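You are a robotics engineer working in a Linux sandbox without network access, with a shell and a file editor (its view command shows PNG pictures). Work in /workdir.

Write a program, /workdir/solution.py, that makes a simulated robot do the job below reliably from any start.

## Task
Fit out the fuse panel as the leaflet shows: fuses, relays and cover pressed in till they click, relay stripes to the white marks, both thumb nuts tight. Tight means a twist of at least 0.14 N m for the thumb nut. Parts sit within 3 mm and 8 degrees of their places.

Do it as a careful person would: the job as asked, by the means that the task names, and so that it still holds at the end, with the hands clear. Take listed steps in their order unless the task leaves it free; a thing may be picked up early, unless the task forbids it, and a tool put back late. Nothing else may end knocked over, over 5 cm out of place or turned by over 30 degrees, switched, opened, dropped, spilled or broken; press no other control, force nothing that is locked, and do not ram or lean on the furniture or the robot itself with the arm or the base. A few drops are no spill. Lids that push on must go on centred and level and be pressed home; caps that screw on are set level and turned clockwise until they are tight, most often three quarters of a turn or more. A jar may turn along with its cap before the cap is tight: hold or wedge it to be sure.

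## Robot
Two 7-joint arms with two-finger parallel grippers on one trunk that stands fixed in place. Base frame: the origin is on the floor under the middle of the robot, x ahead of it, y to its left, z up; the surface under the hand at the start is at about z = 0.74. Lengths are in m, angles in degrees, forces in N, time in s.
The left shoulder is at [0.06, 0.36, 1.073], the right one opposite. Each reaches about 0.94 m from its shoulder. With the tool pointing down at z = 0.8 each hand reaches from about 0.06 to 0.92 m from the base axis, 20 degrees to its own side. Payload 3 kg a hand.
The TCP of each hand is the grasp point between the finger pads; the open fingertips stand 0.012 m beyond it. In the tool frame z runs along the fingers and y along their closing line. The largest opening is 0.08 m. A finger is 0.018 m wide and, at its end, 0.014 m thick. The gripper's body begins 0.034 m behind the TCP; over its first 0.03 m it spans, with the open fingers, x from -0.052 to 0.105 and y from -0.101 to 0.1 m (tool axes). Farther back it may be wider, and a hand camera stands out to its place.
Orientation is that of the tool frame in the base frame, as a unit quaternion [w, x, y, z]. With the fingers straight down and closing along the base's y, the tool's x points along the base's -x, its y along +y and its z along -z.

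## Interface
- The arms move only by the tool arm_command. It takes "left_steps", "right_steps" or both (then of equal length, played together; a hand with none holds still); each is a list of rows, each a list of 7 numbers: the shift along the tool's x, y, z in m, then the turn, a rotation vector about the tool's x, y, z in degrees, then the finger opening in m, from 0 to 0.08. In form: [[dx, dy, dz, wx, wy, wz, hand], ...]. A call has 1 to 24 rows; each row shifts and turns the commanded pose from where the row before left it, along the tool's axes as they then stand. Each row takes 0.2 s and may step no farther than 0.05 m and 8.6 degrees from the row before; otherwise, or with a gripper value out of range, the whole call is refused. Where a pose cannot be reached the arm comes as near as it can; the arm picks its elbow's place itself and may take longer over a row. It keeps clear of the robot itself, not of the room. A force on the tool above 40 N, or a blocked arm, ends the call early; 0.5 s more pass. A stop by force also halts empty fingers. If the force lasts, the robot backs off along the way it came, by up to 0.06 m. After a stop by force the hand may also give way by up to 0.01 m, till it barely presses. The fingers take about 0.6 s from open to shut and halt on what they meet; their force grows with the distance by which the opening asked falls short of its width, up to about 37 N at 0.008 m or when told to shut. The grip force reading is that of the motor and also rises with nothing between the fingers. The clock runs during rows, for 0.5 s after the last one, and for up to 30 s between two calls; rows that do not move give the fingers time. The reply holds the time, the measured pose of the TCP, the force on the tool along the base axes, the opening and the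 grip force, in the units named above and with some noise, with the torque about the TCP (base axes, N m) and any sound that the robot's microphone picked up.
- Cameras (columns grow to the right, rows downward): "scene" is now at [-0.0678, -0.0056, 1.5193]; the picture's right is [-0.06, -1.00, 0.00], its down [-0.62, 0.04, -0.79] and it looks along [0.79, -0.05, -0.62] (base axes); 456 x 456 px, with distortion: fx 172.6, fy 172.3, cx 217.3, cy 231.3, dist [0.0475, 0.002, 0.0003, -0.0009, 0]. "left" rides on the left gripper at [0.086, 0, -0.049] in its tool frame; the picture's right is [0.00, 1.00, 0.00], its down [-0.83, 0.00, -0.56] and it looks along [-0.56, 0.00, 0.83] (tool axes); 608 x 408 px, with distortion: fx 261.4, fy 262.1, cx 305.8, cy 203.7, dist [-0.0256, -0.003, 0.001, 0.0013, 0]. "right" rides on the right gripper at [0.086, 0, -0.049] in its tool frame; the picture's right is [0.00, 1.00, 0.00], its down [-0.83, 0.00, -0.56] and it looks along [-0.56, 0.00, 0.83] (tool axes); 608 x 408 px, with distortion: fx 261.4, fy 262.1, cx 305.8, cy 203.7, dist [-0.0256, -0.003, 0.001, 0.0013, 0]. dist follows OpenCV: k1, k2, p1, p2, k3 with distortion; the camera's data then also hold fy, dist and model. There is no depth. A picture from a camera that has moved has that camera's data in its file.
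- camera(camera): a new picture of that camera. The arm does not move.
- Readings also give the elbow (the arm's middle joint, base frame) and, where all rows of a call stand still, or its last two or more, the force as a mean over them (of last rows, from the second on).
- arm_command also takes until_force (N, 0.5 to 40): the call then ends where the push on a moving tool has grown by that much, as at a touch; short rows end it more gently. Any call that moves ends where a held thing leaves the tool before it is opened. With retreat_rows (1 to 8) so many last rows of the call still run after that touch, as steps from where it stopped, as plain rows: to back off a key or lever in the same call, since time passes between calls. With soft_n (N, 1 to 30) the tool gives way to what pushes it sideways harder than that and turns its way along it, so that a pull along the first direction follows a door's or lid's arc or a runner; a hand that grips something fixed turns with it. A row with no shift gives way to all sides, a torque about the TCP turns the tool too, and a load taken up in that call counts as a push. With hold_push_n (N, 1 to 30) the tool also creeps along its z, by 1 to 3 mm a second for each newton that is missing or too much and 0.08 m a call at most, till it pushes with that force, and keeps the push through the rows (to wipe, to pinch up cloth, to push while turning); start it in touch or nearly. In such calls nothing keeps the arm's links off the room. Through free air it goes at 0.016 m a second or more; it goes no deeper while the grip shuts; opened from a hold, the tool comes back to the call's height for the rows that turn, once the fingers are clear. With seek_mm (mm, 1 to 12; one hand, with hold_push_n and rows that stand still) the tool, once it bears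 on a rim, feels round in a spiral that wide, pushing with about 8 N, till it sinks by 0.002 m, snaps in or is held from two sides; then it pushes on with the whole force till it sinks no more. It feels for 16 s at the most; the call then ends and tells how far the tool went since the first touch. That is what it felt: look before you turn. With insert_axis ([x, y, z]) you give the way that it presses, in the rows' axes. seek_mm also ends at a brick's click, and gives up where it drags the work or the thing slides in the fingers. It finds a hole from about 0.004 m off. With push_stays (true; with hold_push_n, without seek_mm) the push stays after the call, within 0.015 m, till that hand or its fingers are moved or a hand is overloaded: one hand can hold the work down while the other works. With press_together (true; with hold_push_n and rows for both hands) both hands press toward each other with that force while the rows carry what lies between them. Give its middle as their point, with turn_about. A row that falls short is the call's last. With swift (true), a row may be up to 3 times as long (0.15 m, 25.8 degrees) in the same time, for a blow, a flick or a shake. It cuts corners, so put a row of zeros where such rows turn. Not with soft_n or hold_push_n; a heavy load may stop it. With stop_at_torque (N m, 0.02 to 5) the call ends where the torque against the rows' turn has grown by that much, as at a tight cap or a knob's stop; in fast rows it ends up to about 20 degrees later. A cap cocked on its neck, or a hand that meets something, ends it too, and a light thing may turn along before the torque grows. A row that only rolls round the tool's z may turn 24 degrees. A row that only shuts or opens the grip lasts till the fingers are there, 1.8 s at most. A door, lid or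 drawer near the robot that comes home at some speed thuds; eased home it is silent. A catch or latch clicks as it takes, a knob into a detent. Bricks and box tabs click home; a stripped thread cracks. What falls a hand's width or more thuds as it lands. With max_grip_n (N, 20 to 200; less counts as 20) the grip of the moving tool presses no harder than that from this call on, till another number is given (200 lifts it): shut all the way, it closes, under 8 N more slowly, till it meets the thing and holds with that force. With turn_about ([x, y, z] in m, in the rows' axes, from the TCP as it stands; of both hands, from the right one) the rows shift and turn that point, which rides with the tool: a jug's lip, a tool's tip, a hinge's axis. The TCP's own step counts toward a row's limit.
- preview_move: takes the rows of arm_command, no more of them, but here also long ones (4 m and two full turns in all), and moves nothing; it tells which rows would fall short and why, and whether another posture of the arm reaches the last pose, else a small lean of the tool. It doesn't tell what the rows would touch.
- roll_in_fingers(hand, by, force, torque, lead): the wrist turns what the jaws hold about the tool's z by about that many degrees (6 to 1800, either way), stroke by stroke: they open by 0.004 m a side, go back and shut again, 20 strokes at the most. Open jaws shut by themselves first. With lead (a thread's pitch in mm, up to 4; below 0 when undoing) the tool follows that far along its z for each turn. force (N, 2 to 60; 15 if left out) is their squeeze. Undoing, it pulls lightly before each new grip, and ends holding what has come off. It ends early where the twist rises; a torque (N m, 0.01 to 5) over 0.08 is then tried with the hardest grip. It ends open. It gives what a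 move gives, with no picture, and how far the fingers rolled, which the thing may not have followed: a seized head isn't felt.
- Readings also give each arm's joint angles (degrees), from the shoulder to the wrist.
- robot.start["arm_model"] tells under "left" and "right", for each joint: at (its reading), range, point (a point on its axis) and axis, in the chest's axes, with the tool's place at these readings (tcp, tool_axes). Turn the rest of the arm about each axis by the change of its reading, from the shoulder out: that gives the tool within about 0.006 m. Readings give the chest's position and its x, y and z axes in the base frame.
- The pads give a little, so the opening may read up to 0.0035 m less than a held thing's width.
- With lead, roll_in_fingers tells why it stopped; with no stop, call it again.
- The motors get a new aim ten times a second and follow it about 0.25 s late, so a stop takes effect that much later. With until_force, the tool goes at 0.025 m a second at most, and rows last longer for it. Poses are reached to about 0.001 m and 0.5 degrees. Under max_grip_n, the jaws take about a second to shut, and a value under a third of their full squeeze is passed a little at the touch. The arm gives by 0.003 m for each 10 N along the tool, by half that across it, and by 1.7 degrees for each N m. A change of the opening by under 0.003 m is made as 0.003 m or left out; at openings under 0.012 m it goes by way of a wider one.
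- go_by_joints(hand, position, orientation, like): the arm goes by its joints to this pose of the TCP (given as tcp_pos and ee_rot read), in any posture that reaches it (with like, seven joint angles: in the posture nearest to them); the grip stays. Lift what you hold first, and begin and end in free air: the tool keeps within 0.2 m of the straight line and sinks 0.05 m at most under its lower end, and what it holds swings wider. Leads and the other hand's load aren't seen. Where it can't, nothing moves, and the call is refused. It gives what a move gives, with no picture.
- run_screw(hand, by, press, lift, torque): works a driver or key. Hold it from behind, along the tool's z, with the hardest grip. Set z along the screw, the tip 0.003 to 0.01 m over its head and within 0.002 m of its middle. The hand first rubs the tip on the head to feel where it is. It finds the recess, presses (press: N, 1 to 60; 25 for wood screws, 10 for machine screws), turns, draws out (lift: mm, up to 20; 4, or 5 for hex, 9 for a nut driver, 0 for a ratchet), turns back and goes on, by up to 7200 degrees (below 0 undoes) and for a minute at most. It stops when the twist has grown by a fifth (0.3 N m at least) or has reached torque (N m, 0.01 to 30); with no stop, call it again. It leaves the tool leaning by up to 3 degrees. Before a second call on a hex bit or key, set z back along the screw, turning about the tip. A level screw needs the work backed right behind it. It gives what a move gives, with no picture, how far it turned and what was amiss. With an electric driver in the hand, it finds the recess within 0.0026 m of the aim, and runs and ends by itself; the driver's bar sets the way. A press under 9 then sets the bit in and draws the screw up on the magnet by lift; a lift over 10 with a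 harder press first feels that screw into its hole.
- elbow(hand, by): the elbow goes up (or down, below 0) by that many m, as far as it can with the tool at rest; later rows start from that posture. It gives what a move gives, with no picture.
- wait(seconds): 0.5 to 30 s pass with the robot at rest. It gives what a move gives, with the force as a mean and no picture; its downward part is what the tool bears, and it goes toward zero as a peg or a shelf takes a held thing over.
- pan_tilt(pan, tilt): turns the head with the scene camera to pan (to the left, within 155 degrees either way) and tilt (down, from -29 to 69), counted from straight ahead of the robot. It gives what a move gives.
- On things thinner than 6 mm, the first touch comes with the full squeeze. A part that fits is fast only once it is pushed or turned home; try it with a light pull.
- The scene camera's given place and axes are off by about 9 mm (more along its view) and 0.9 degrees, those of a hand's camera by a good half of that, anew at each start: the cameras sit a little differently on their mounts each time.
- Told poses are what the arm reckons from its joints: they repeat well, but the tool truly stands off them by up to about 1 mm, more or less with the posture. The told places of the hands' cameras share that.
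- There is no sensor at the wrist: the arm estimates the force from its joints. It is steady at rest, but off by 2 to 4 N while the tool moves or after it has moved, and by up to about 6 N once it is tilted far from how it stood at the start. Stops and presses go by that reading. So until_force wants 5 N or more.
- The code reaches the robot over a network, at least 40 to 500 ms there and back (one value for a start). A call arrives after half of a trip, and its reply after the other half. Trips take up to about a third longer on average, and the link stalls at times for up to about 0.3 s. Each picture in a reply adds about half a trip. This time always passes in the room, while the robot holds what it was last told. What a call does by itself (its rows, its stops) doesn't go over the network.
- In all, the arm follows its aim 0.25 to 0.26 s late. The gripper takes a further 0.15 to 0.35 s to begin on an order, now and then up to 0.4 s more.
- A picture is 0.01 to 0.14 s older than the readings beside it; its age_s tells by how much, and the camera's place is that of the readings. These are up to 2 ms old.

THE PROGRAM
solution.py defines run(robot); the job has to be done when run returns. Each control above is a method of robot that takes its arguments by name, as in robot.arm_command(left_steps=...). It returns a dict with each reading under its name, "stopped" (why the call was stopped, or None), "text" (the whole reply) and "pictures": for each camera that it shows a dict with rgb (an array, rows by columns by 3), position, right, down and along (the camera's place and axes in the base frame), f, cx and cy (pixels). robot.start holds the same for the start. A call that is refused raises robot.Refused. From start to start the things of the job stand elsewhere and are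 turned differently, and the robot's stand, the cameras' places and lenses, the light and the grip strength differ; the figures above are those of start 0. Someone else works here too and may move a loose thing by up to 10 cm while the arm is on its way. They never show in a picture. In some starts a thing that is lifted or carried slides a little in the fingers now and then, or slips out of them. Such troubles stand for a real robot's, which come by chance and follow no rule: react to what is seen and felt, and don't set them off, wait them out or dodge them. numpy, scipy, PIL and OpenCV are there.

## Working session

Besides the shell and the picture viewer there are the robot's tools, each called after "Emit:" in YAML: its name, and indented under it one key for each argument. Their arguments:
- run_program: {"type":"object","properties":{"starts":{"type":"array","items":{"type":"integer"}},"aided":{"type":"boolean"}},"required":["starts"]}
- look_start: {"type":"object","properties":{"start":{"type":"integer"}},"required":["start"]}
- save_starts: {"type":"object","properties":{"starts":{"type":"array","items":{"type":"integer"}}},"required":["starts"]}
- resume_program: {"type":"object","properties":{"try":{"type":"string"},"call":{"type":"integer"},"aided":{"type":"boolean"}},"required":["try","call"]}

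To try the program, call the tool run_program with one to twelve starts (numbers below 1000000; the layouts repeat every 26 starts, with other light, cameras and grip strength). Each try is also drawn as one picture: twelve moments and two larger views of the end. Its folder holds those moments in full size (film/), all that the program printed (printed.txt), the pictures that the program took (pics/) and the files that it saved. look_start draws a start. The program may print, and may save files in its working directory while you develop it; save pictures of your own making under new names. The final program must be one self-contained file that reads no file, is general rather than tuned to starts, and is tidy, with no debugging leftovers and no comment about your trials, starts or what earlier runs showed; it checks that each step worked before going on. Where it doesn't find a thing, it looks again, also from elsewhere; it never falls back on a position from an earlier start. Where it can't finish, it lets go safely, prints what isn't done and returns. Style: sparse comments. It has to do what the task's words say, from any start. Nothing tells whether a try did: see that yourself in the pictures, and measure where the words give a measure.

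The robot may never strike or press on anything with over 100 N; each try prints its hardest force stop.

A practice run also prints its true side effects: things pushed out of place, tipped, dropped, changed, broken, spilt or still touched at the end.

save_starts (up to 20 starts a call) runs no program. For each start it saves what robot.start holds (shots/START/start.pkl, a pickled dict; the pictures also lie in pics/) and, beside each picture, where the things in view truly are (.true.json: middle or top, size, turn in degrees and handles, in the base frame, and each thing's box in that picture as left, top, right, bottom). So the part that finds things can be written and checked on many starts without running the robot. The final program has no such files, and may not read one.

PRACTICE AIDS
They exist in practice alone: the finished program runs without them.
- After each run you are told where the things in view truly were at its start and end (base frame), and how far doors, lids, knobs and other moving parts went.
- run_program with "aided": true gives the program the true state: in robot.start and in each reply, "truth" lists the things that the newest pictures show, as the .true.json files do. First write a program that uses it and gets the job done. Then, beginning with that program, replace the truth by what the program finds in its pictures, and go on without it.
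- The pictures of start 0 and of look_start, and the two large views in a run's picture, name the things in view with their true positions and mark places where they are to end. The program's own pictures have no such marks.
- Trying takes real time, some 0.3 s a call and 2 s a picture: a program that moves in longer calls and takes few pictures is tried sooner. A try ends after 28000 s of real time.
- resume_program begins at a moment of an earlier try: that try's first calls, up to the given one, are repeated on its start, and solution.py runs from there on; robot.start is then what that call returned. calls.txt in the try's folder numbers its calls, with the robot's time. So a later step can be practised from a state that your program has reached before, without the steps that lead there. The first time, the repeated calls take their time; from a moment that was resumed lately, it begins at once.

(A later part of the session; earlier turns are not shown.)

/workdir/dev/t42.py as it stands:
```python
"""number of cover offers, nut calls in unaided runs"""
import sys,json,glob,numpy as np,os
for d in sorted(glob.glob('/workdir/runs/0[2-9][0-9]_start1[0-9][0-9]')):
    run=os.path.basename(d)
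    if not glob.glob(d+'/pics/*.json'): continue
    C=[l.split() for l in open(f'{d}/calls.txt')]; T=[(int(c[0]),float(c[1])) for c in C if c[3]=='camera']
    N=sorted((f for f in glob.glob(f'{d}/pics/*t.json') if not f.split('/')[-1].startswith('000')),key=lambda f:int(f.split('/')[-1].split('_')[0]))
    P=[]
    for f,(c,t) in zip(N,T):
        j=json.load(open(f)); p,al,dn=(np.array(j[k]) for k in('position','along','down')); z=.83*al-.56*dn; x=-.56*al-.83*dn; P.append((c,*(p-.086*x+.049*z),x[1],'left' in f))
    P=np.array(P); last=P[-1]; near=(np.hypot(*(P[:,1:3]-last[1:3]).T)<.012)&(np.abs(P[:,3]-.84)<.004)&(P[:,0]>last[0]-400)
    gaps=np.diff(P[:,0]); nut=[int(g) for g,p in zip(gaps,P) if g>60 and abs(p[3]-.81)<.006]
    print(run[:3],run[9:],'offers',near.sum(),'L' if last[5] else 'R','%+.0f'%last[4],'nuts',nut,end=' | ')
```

Emit:
run_program:
  starts: [156,157,158,159,160,161,162,164,165]

```text
start 156: the program ran to its end; ended at 1929 s after 1044 calls; force stops 0; side effects: none; picture: runs/043_start156/film.png
truly, at the start (base frame, m): copper link middle [0.556, -0.226, 0.755], turned 7.0 degrees; green fuse middle [0.492, 0.102, 0.744], turned -103.0 degrees; yellow fuse middle [0.795, 0.011, 0.749], turned -16.0 degrees; orange fuse middle [0.525, 0.2, 0.744], turned -134.0 degrees; yellow fuse middle [0.45, -0.047, 0.744], turned -106.0 degrees; blue fuse middle [0.464, 0.201, 0.744], turned 6.0 degrees; green fuse middle [0.53, -0.112, 0.744], turned 139.0 degrees; red fuse middle [0.491, 0.023, 0.744], turned 84.0 degrees; yellow fuse middle [0.552, 0.069, 0.744], turned 139.0 degrees; black relay middle [0.796, -0.27, 0.753], turned -111.0 degrees; blue relay middle [0.814, -0.154, 0.753], turned 15.0 degrees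; black relay middle [0.674, -0.44, 0.753], turned 157.0 degrees; brown relay middle [0.879, -0.38, 0.753], turned -90.0 degrees; thumb nut middle [0.533, -0.365, 0.746], turned -87.0 degrees; thumb nut middle [0.768, -0.4, 0.746], turned 92.0 degrees; fuse cover middle [0.668, 0.388, 0.76], turned -3.0 degrees
truly, at the end (base frame, m): copper link middle [0.665, -0.167, 0.77], turned -91.0 degrees; green fuse middle [0.631, 0.052, 0.779], turned -90.0 degrees; yellow fuse middle [0.631, -0.102, 0.779], turned 90.0 degrees; orange fuse middle [0.631, 0.008, 0.779], turned 90.0 degrees; yellow fuse middle [0.631, 0.03, 0.779], turned -90.0 degrees; blue fuse middle [0.631, -0.036, 0.779], turned 90.0 degrees; green fuse middle [0.631, -0.058, 0.779], turned -90.0 degrees; red fuse middle [0.631, -0.08, 0.779], turned 90.0 degrees; yellow fuse middle [0.631, -0.014, 0.779], turned 90.0 degrees; black relay middle [0.708, -0.047, 0.778], turned -90.0 degrees; blue relay middle [0.708, 0.003, 0.778], turned -90.0 degrees; black relay middle [0.708, 0.053, 0.778], turned -90.0 degrees; brown relay middle [0.708, -0.097, 0.778], turned -90.0 degrees; thumb nut middle [0.639, -0.167, 0.778], turned 52.0 degrees; thumb nut middle [0.691, -0.167, 0.778], turned -160.0 degrees; fuse cover middle [0.63, -0.025, 0.781], turned -90.0 degrees
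The panel is fitted out.

start 157: the program ran to its end; ended at 1919 s after 1122 calls; force stops 0; side effects: none; picture: runs/043_start157/film.png
truly, at the start (base frame, m): copper link middle [0.643, -0.185, 0.755], turned 4.0 degrees; green fuse middle [0.59, -0.004, 0.744], turned 97.0 degrees; yellow fuse middle [0.903, 0.247, 0.744], turned -16.0 degrees; orange fuse middle [0.743, 0.276, 0.763], turned 94.0 degrees; yellow fuse middle [0.6, 0.448, 0.744], turned -74.0 degrees; blue fuse middle [0.482, 0.073, 0.744], turned 0.0 degrees; green fuse middle [0.542, 0.342, 0.744], turned -127.0 degrees; red fuse middle [0.75, 0.209, 0.746], turned 166.0 degrees; yellow fuse middle [0.585, 0.054, 0.744], turned -174.0 degrees; black relay middle [0.82, 0.064, 0.761], turned -40.0 degrees; blue relay middle [0.472, -0.318, 0.753], turned 35.0 degrees; black relay middle [0.575, -0.313, 0.753], turned -140.0 degrees; brown relay middle [0.828, -0.116, 0.753], turned -82.0 degrees; thumb nut middle [0.546, -0.007, 0.746], turned 9.0 degrees; thumb nut middle [0.719, -0.122, 0.746], turned 13.0 degrees; fuse cover middle [0.823, 0.418, 0.76], turned -72.0 degrees
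truly, at the end (base frame, m): copper link middle [0.714, -0.066, 0.77], turned -90.0 degrees; green fuse middle [0.68, 0.152, 0.778], turned 90.0 degrees; yellow fuse middle [0.681, -0.002, 0.779], turned -90.0 degrees; orange fuse middle [0.681, 0.108, 0.779], turned 90.0 degrees; yellow fuse middle [0.681, 0.13, 0.779], turned 90.0 degrees; blue fuse middle [0.681, 0.064, 0.779], turned -90.0 degrees; green fuse middle [0.681, 0.042, 0.778], turned 90.0 degrees; red fuse middle [0.681, 0.02, 0.778], turned 90.0 degrees; yellow fuse middle [0.681, 0.086, 0.779], turned 90.0 degrees; black relay middle [0.758, 0.053, 0.778], turned -90.0 degrees; blue relay middle [0.758, 0.103, 0.778], turned -90.0 degrees; black relay middle [0.758, 0.153, 0.778], turned -90.0 degrees; brown relay middle [0.758, 0.003, 0.778], turned -90.0 degrees; thumb nut middle [0.689, -0.067, 0.778], turned 171.0 degrees; thumb nut middle [0.741, -0.067, 0.778], turned 112.0 degrees; fuse cover middle [0.68, 0.075, 0.781], turned -90.0 degrees
The panel is fitted out.

start 158: the program ran to its end; ended at 2287 s after 1339 calls; force stops 0; side effects: none; picture: runs/043_start158/film.png
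truly, at the start (base frame, m): copper link middle [0.584, -0.275, 0.755], turned 2.0 degrees; green fuse middle [0.426, 0.223, 0.744], turned 34.0 degrees; yellow fuse middle [0.759, 0.058, 0.748], turned 68.0 degrees; orange fuse middle [0.755, 0.267, 0.744], turned -53.0 degrees; yellow fuse middle [0.832, 0.253, 0.744], turned -2.0 degrees; blue fuse middle [0.599, 0.161, 0.747], turned 99.0 degrees; green fuse middle [0.756, 0.113, 0.744], turned 97.0 degrees; red fuse middle [0.5, 0.102, 0.744], turned -155.0 degrees; yellow fuse middle [0.497, 0.19, 0.744], turned -51.0 degrees; black relay middle [0.51, -0.172, 0.753], turned -68.0 degrees; blue relay middle [0.676, -0.422, 0.753], turned -81.0 degrees; black relay middle [0.785, -0.049, 0.759], turned -8.0 degrees; brown relay middle [0.512, 0.015, 0.753], turned -5.0 degrees; thumb nut middle [0.436, -0.309, 0.746], turned 34.0 degrees; thumb nut middle [0.47, -0.062, 0.746], turned -56.0 degrees; fuse cover middle [0.932, 0.332, 0.76], turned 163.0 degrees
truly, at the end (base frame, m): copper link middle [0.665, -0.116, 0.77], turned -90.0 degrees; green fuse middle [0.631, 0.102, 0.779], turned 90.0 degrees; yellow fuse middle [0.631, 0.036, 0.779], turned -90.0 degrees; orange fuse middle [0.631, 0.058, 0.778], turned -90.0 degrees; yellow fuse middle [0.631, -0.052, 0.779], turned 90.0 degrees; blue fuse middle [0.631, 0.014, 0.779], turned -90.0 degrees; green fuse middle [0.631, -0.008, 0.779], turned -90.0 degrees; red fuse middle [0.631, -0.03, 0.779], turned 90.0 degrees; yellow fuse middle [0.631, 0.08, 0.778], turned 90.0 degrees; black relay middle [0.708, 0.103, 0.778], turned -90.0 degrees; blue relay middle [0.708, 0.053, 0.778], turned -90.0 degrees; black relay middle [0.707, 0.003, 0.778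], turned -90.0 degrees; brown relay middle [0.708, -0.047, 0.778], turned -90.0 degrees; thumb nut middle [0.639, -0.117, 0.778], turned 176.0 degrees; thumb nut middle [0.691, -0.117, 0.778], turned -29.0 degrees; fuse cover middle [0.63, 0.025, 0.781], turned -90.0 degrees
The panel is fitted out.

start 159: the program ran to its end; ended at 1739 s after 1084 calls; force stops 0; side effects: none; picture: runs/043_start159/film.png
truly, at the start (base frame, m): copper link middle [0.6, -0.242, 0.755], turned 1.0 degrees; green fuse middle [0.738, 0.211, 0.744], turned -70.0 degrees; yellow fuse middle [0.509, 0.191, 0.744], turned -31.0 degrees; orange fuse middle [0.573, 0.299, 0.745], turned 180.0 degrees; yellow fuse middle [0.721, 0.477, 0.744], turned 81.0 degrees; blue fuse middle [0.484, 0.039, 0.744], turned -120.0 degrees; green fuse middle [0.562, 0.006, 0.744], turned 45.0 degrees; red fuse middle [0.658, 0.16, 0.744], turned -131.0 degrees; yellow fuse middle [0.519, 0.268, 0.744], turned -128.0 degrees; black relay middle [0.758, -0.023, 0.753], turned -13.0 degrees; blue relay middle [0.526, -0.065, 0.753], turned 176.0 degrees; black relay middle [0.416, -0.195, 0.753], turned -13.0 degrees; brown relay middle [0.452, -0.088, 0.753], turned -136.0 degrees; thumb nut middle [0.786, -0.201, 0.746], turned -168.0 degrees; thumb nut middle [0.496, -0.256, 0.746], turned -63.0 degrees; fuse cover middle [0.811, 0.295, 0.76], turned -95.0 degrees
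truly, at the end (base frame, m): copper link middle [0.665, -0.116, 0.77], turned -90.0 degrees; green fuse middle [0.631, 0.102, 0.779], turned -90.0 degrees; yellow fuse middle [0.631, -0.052, 0.779], turned 90.0 degrees; orange fuse middle [0.631, 0.058, 0.779], turned 90.0 degrees; yellow fuse middle [0.631, 0.08, 0.779], turned 90.0 degrees; blue fuse middle [0.631, 0.014, 0.779], turned -90.0 degrees; green fuse middle [0.631, -0.008, 0.778], turned -90.0 degrees; red fuse middle [0.631, -0.03, 0.779], turned -90.0 degrees; yellow fuse middle [0.631, 0.036, 0.779], turned 90.0 degrees; black relay middle [0.708, 0.003, 0.778], turned -90.0 degrees; blue relay middle [0.708, 0.053, 0.778], turned -90.0 degrees; black relay middle [0.708, 0.103, 0.778], turned -90.0 degrees; brown relay middle [0.708, -0.047, 0.778], turned -90.0 degrees; thumb nut middle [0.639, -0.117, 0.778], turned 32.0 degrees; thumb nut middle [0.691, -0.117, 0.778], turned 62.0 degrees; fuse cover middle [0.63, 0.025, 0.781], turned -90.0 degrees
The panel is fitted out.

start 160: the program ran to its end; ended at 2095 s after 1217 calls; force stops 0; side effects: none; picture: runs/043_start160/film.png
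truly, at the start (base frame, m): copper link middle [0.553, -0.372, 0.755], turned 23.0 degrees; green fuse middle [0.856, 0.156, 0.744], turned 36.0 degrees; yellow fuse middle [0.674, 0.075, 0.744], turned 70.0 degrees; orange fuse middle [0.535, 0.219, 0.744], turned 135.0 degrees; yellow fuse middle [0.83, -0.042, 0.744], turned -180.0 degrees; blue fuse middle [0.555, -0.177, 0.744], turned -109.0 degrees; green fuse middle [0.836, 0.05, 0.744], turned -6.0 degrees; red fuse middle [0.541, 0.307, 0.744], turned -174.0 degrees; yellow fuse middle [0.794, -0.002, 0.748], turned 1.0 degrees; black relay middle [0.558, -0.28, 0.753], turned -174.0 degrees; blue relay middle [0.647, -0.411, 0.756], turned -149.0 degrees; black relay middle [0.811, -0.109, 0.753], turned -158.0 degrees; brown relay middle [0.783, -0.491, 0.753], turned -63.0 degrees; thumb nut middle [0.642, -0.268, 0.746], turned 36.0 degrees; thumb nut middle [0.813, -0.312, 0.746], turned -39.0 degrees; fuse cover middle [0.758, 0.203, 0.76], turned -98.0 degrees
truly, at the end (base frame, m): copper link middle [0.666, -0.217, 0.77], turned -90.0 degrees; green fuse middle [0.631, 0.002, 0.778], turned 90.0 degrees; yellow fuse middle [0.63, -0.02, 0.779], turned 90.0 degrees; orange fuse middle [0.631, -0.042, 0.779], turned 90.0 degrees; yellow fuse middle [0.631, -0.152, 0.778], turned 90.0 degrees; blue fuse middle [0.631, -0.086, 0.778], turned -90.0 degrees; green fuse middle [0.63, -0.108, 0.779], turned -90.0 degrees; red fuse middle [0.631, -0.13, 0.778], turned 90.0 degrees; yellow fuse middle [0.631, -0.064, 0.779], turned -90.0 degrees; black relay middle [0.708, -0.097, 0.778], turned -90.0 degrees; blue relay middle [0.708, -0.047, 0.778], turned -90.0 degrees; black relay middle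 [0.708, 0.003, 0.778], turned -90.0 degrees; brown relay middle [0.708, -0.147, 0.778], turned -90.0 degrees; thumb nut middle [0.639, -0.217, 0.778], turned 129.0 degrees; thumb nut middle [0.691, -0.217, 0.778], turned -129.0 degrees; fuse cover middle [0.63, -0.075, 0.781], turned -90.0 degrees
The panel is fitted out.

start 161: the program ran to its end; ended at 2027 s after 1217 calls; force stops 0; side effects: none; picture: runs/043_start161/film.png
truly, at the start (base frame, m): copper link middle [0.544, -0.27, 0.755], turned 38.0 degrees; green fuse middle [0.783, 0.181, 0.744], turned -78.0 degrees; yellow fuse middle [0.832, 0.014, 0.744], turned -4.0 degrees; orange fuse middle [0.547, 0.305, 0.744], turned -131.0 degrees; yellow fuse middle [0.472, 0.188, 0.744], turned -124.0 degrees; blue fuse middle [0.762, 0.105, 0.75], turned 97.0 degrees; green fuse middle [0.492, 0.083, 0.744], turned 101.0 degrees; red fuse middle [0.693, 0.161, 0.745], turned 156.0 degrees; yellow fuse middle [0.557, 0.01, 0.744], turned -52.0 degrees; black relay middle [0.58, -0.481, 0.753], turned -130.0 degrees; blue relay middle [0.819, -0.097, 0.753], turned 25.0 degrees; black relay middle [0.652, -0.425, 0.753], turned -118.0 degrees; brown relay middle [0.487, -0.105, 0.753], turned -83.0 degrees; thumb nut middle [0.829, -0.143, 0.746], turned 88.0 degrees; thumb nut middle [0.848, -0.295, 0.746], turned 9.0 degrees; fuse cover middle [0.866, 0.364, 0.76], turned -140.0 degrees
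truly, at the end (base frame, m): copper link middle [0.665, -0.117, 0.77], turned -91.0 degrees; green fuse middle [0.631, -0.008, 0.778], turned -90.0 degrees; yellow fuse middle [0.631, 0.036, 0.778], turned 90.0 degrees; orange fuse middle [0.631, 0.058, 0.778], turned 90.0 degrees; yellow fuse middle [0.63, 0.08, 0.778], turned 90.0 degrees; blue fuse middle [0.631, 0.014, 0.779], turned 90.0 degrees; green fuse middle [0.631, 0.102, 0.779], turned 90.0 degrees; red fuse middle [0.63, -0.03, 0.779], turned -90.0 degrees; yellow fuse middle [0.631, -0.052, 0.779], turned -90.0 degrees; black relay middle [0.708, 0.003, 0.778], turned -90.0 degrees; blue relay middle [0.708, 0.053, 0.778], turned -90.0 degrees; black relay middle [0.708, 0.103, 0.778], turned -90.0 degrees; brown relay middle [0.708, -0.047, 0.778], turned -90.0 degrees; thumb nut middle [0.691, -0.117, 0.778], turned -70.0 degrees; thumb nut middle [0.639, -0.117, 0.778], turned 139.0 degrees; fuse cover middle [0.63, 0.025, 0.781], turned 90.0 degrees
The panel is fitted out.

start 162: the program ran to its end; ended at 1954 s after 1150 calls; force stops 0; side effects: none; picture: runs/043_start162/film.png
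truly, at the start (base frame, m): copper link middle [0.457, -0.141, 0.755], turned 7.0 degrees; green fuse middle [0.547, 0.095, 0.744], turned -103.0 degrees; yellow fuse middle [0.483, 0.098, 0.744], turned 116.0 degrees; orange fuse middle [0.778, 0.123, 0.75], turned 176.0 degrees; yellow fuse middle [0.514, 0.173, 0.744], turned -104.0 degrees; blue fuse middle [0.706, 0.485, 0.744], turned -179.0 degrees; green fuse middle [0.527, 0.296, 0.744], turned 3.0 degrees; red fuse middle [0.421, 0.278, 0.744], turned 99.0 degrees; yellow fuse middle [0.743, 0.253, 0.744], turned -35.0 degrees; black relay middle [0.781, -0.113, 0.753], turned -42.0 degrees; blue relay middle [0.52, -0.256, 0.753], turned 174.0 degrees; black relay middle [0.786, -0.011, 0.759], turned -25.0 degrees; brown relay middle [0.775, -0.381, 0.753], turned -126.0 degrees; thumb nut middle [0.598, -0.133, 0.746], turned 12.0 degrees; thumb nut middle [0.677, -0.447, 0.746], turned -147.0 degrees; fuse cover middle [0.864, 0.351, 0.76], turned -139.0 degrees
truly, at the end (base frame, m): copper link middle [0.666, -0.067, 0.77], turned -90.0 degrees; green fuse middle [0.631, 0.152, 0.778], turned -90.0 degrees; yellow fuse middle [0.631, 0.13, 0.779], turned 90.0 degrees; orange fuse middle [0.631, 0.108, 0.779], turned 90.0 degrees; yellow fuse middle [0.631, 0.086, 0.779], turned -90.0 degrees; blue fuse middle [0.631, 0.064, 0.778], turned 90.0 degrees; green fuse middle [0.631, 0.042, 0.779], turned 90.0 degrees; red fuse middle [0.631, 0.02, 0.779], turned 90.0 degrees; yellow fuse middle [0.631, -0.002, 0.779], turned -90.0 degrees; black relay middle [0.708, 0.053, 0.778], turned -90.0 degrees; blue relay middle [0.708, 0.103, 0.778], turned -90.0 degrees; black relay middle [0.708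, 0.153, 0.778], turned -90.0 degrees; brown relay middle [0.708, 0.003, 0.778], turned -90.0 degrees; thumb nut middle [0.639, -0.067, 0.778], turned 123.0 degrees; thumb nut middle [0.691, -0.067, 0.778], turned -44.0 degrees; fuse cover middle [0.63, 0.075, 0.781], turned -90.0 degrees
The panel is fitted out.

start 164: the program ran to its end; ended at 2217 s after 1209 calls; force stops 1, the hardest at 40 N; side effects: none; picture: runs/043_start164/film.png
truly, at the start (base frame, m): copper link middle [0.577, -0.283, 0.755], turned -29.0 degrees; green fuse middle [0.577, 0.402, 0.744], turned 116.0 degrees; yellow fuse middle [0.649, 0.111, 0.744], turned 61.0 degrees; orange fuse middle [0.503, -0.092, 0.744], turned 153.0 degrees; yellow fuse middle [0.778, 0.306, 0.744], turned 101.0 degrees; blue fuse middle [0.534, -0.033, 0.744], turned -66.0 degrees; green fuse middle [0.706, 0.352, 0.744], turned 180.0 degrees; red fuse middle [0.818, 0.11, 0.744], turned 74.0 degrees; yellow fuse middle [0.534, 0.106, 0.744], turned 144.0 degrees; black relay middle [0.494, -0.401, 0.753], turned -142.0 degrees; blue relay middle [0.506, -0.165, 0.753], turned -1.0 degrees; black relay middle [0.813, -0.242, 0.753], turned 153.0 degrees; brown relay middle [0.657, -0.544, 0.753], turned 107.0 degrees; thumb nut middle [0.75, -0.431, 0.746], turned -83.0 degrees; thumb nut middle [0.804, -0.193, 0.746], turned 67.0 degrees; fuse cover middle [0.87, 0.197, 0.76], turned -2.0 degrees
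truly, at the end (base frame, m): copper link middle [0.665, -0.167, 0.77], turned -90.0 degrees; green fuse middle [0.631, 0.052, 0.778], turned 90.0 degrees; yellow fuse middle [0.631, -0.102, 0.779], turned -90.0 degrees; orange fuse middle [0.63, 0.008, 0.778], turned -90.0 degrees; yellow fuse middle [0.631, -0.014, 0.779], turned 90.0 degrees; blue fuse middle [0.631, -0.036, 0.779], turned -90.0 degrees; green fuse middle [0.631, -0.058, 0.778], turned 90.0 degrees; red fuse middle [0.631, -0.08, 0.779], turned -90.0 degrees; yellow fuse middle [0.631, 0.03, 0.778], turned 90.0 degrees; black relay middle [0.708, -0.047, 0.778], turned -90.0 degrees; blue relay middle [0.708, 0.003, 0.778], turned -90.0 degrees; black relay middle [0.708, 0.053, 0.778], turned -90.0 degrees; brown relay middle [0.708, -0.097, 0.778], turned -90.0 degrees; thumb nut middle [0.691, -0.167, 0.778], turned 66.0 degrees; thumb nut middle [0.639, -0.167, 0.778], turned -129.0 degrees; fuse cover middle [0.63, -0.025, 0.781], turned -90.0 degrees
The panel is fitted out.

start 165: the program ran to its end; ended at 1983 s after 1135 calls; force stops 0; side effects: none; picture: runs/043_start165/film.png
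truly, at the start (base frame, m): copper link middle [0.584, -0.19, 0.755], turned 12.0 degrees; green fuse middle [0.5, -0.007, 0.744], turned -100.0 degrees; yellow fuse middle [0.62, 0.539, 0.744], turned 40.0 degrees; orange fuse middle [0.505, 0.461, 0.744], turned -76.0 degrees; yellow fuse middle [0.437, 0.361, 0.744], turned -136.0 degrees; blue fuse middle [0.449, 0.042, 0.744], turned 72.0 degrees; green fuse middle [0.885, 0.295, 0.744], turned 79.0 degrees; red fuse middle [0.666, 0.213, 0.744], turned 58.0 degrees; yellow fuse middle [0.499, 0.229, 0.744], turned 116.0 degrees; black relay middle [0.472, -0.076, 0.753], turned 113.0 degrees; blue relay middle [0.803, -0.091, 0.753], turned 9.0 degrees; black relay middle [0.829, -0.211, 0.753], turned -83.0 degrees; brown relay middle [0.783, 0.087, 0.761], turned -5.0 degrees; thumb nut middle [0.486, -0.196, 0.746], turned -39.0 degrees; thumb nut middle [0.382, -0.179, 0.746], turned -31.0 degrees; fuse cover middle [0.77, 0.338, 0.76], turned -88.0 degrees
truly, at the end (base frame, m): copper link middle [0.664, -0.067, 0.77], turned -91.0 degrees; yellow fuse middle [0.631, -0.002, 0.779], turned 90.0 degrees; blue fuse middle [0.631, 0.064, 0.778], turned 90.0 degrees; green fuse middle [0.631, 0.042, 0.779], turned 90.0 degrees; red fuse middle [0.631, 0.02, 0.778], turned 90.0 degrees; yellow fuse middle [0.631, 0.086, 0.779], turned 90.0 degrees; black relay middle [0.708, 0.153, 0.778], turned -90.0 degrees; blue relay middle [0.708, 0.103, 0.778], turned -90.0 degrees; black relay middle [0.708, 0.053, 0.778], turned -90.0 degrees; brown relay middle [0.708, 0.003, 0.778], turned -90.0 degrees; thumb nut middle [0.691, -0.067, 0.778], turned 62.0 degrees; thumb nut middle [0.639, -0.067, 0.778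], turned 59.0 degrees; fuse cover middle [0.63, 0.075, 0.781], turned 90.0 degrees; fuse holder middle [0.645, 0.335, 0.749], turned -90.0 degrees; link rest middle [0.584, -0.19, 0.747], turned -78.0 degrees; relay holder middle [0.695, -0.215, 0.748], turned -90.0 degrees
The panel is fitted out.
```

```bash
cd /workdir; cat dev/slot.py; dev/py dev/t42.py | tr '|' '\n' | grep 043; ls runs/043_start165 | head; ls runs/043_start165/pics | tail -5; ls runs/043_start165/film; tail -3 runs/043_start165/calls.txt
```

```text
"""slot.py run x y z from to [half]: crops of one place from all hand pictures, with a seated fuse's top drawn"""
import sys,glob,json,cv2,numpy as np,re
run=sys.argv[1]; c=np.array(list(map(float,sys.argv[2:5]))); a,b=map(int,sys.argv[5:7]); half=float(sys.argv[7]) if len(sys.argv)>7 else .035
out=[]
for f in sorted(glob.glob(f'/workdir/runs/{run}/pics/*t.png'),key=lambda f:int(f.split('/')[-1].split('_')[0])):
    n=int(f.split('/')[-1].split('_')[0])
    if not a<=n<=b: continue
    j=json.load(open(f[:-4]+'.json')); R=np.array([j['right'],j['down'],j['along']]); p=np.array(j['position'])
    def pr(P):
        q=(np.atleast_2d(P)-p)@R.T; uv=q[:,:2]/q[:,2:]; r2=(uv**2).sum(1,keepdims=True); d=j['dist']
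        return uv*(1+d[0]*r2+d[1]*r2**2)*j['f']+[j['cx'],j['cy']],q[:,2]
    uv,z=pr(c); uv=uv[0]
    if z[0]<.03 or z[0]>.33 or not(5<uv[0]<603 and 5<uv[1]<403): continue
    s=90/(half*j['f']/z[0]); M=np.array([[-s,0,90+s*uv[0]],[0,-s,90+s*uv[1]]])
    im=cv2.warpAffine(cv2.imread(f),M,(180,180),flags=cv2.INTER_CUBIC); im=np.clip(im*1.4,0,255).astype(np.uint8)
    cv2.putText(im,f.split('/')[-1][:-4],(2,12),0,.42,(255,0,255),1); out.append(im)
while len(out)%8: out.append(np.zeros_like(out[0]))
cv2.imwrite('/workdir/tmp/s.png',np.vstack([np.hstack(out[i:i+8]) for i in range(0,len(out),8)])); print(len(out))
 043 156 offers 1 L +1 nuts [87, 85] 
 043 157 offers 1 L +1 nuts [92, 85] 
 043 158 offers 1 R -1 nuts [92, 86] 
 043 159 offers 1 L +1 nuts [82, 87] 
 043 160 offers 2 L +1 nuts [90, 87] 
 043 161 offers 1 L +1 nuts [89, 93] 
 043 162 offers 1 L +1 nuts [83, 91] 
 043 164 offers 1 L +1 nuts [88, 84] 
 043 165 offers 1 R -1 nuts [89, 87] 
calls.txt
film
film.png
pics
printed.txt
solution.py
903_right.png
994_right.json
994_right.png
997_right.json
997_right.png
00_0s.png
01_54s.png
02_123s.png
03_197s.png
04_309s.png
05_476s.png
06_666s.png
07_915s.png
08_1140s.png
09_1404s.png
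10_1639s.png
11_1983s.png
1115 1978.1 s arm_command
1116 1979.6 s arm_command
1117 1982.6 s go_by_joints
```

View /workdir/runs/043_start165/film.png

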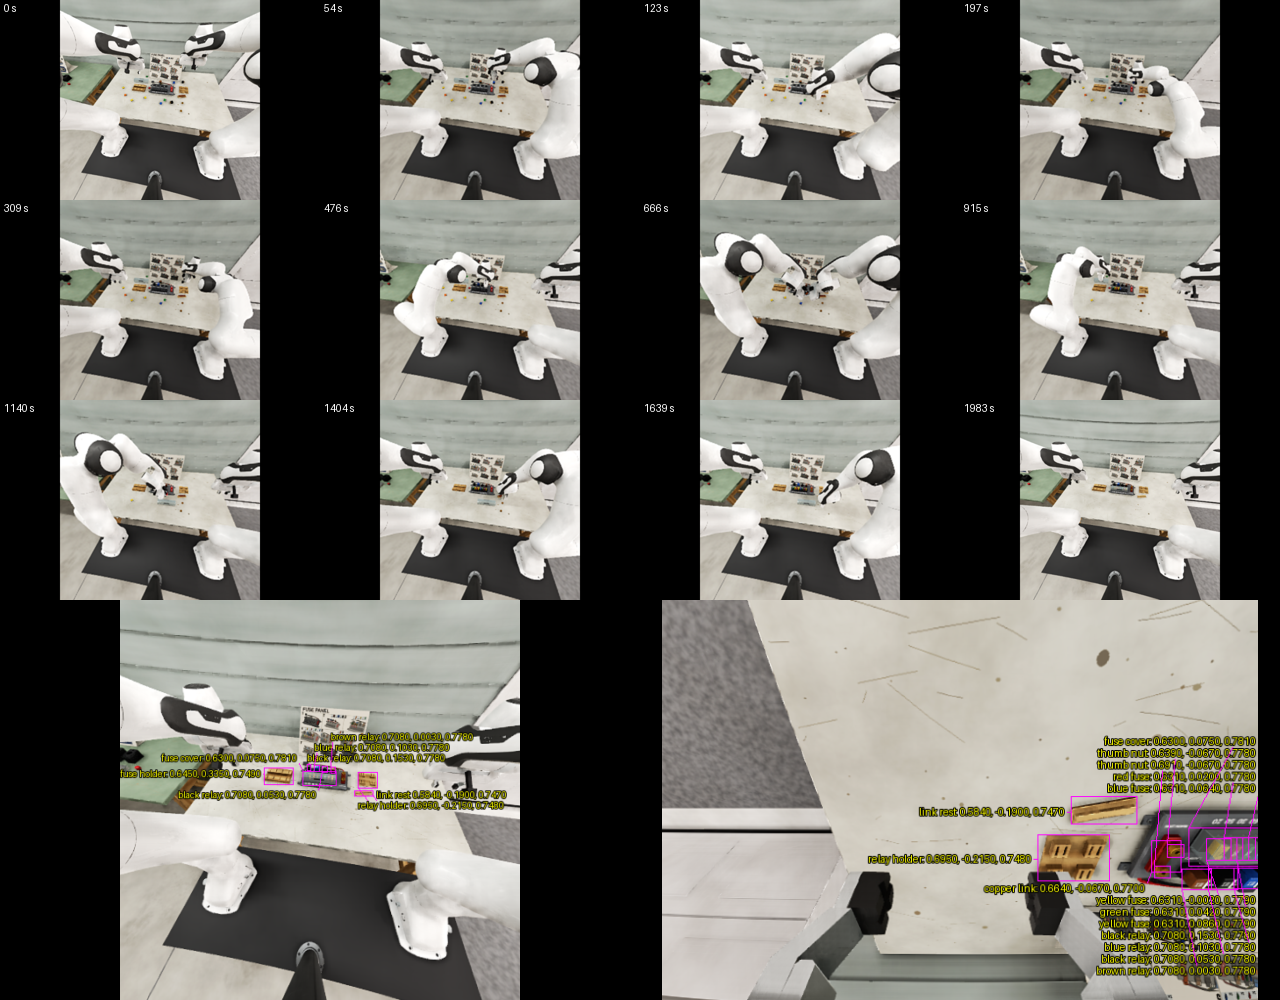

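```bash
cd /workdir; dev/py dev/slot.py 043_start165 0.631 0.125 0.785 720 1200 0.055
```

```text
8
```

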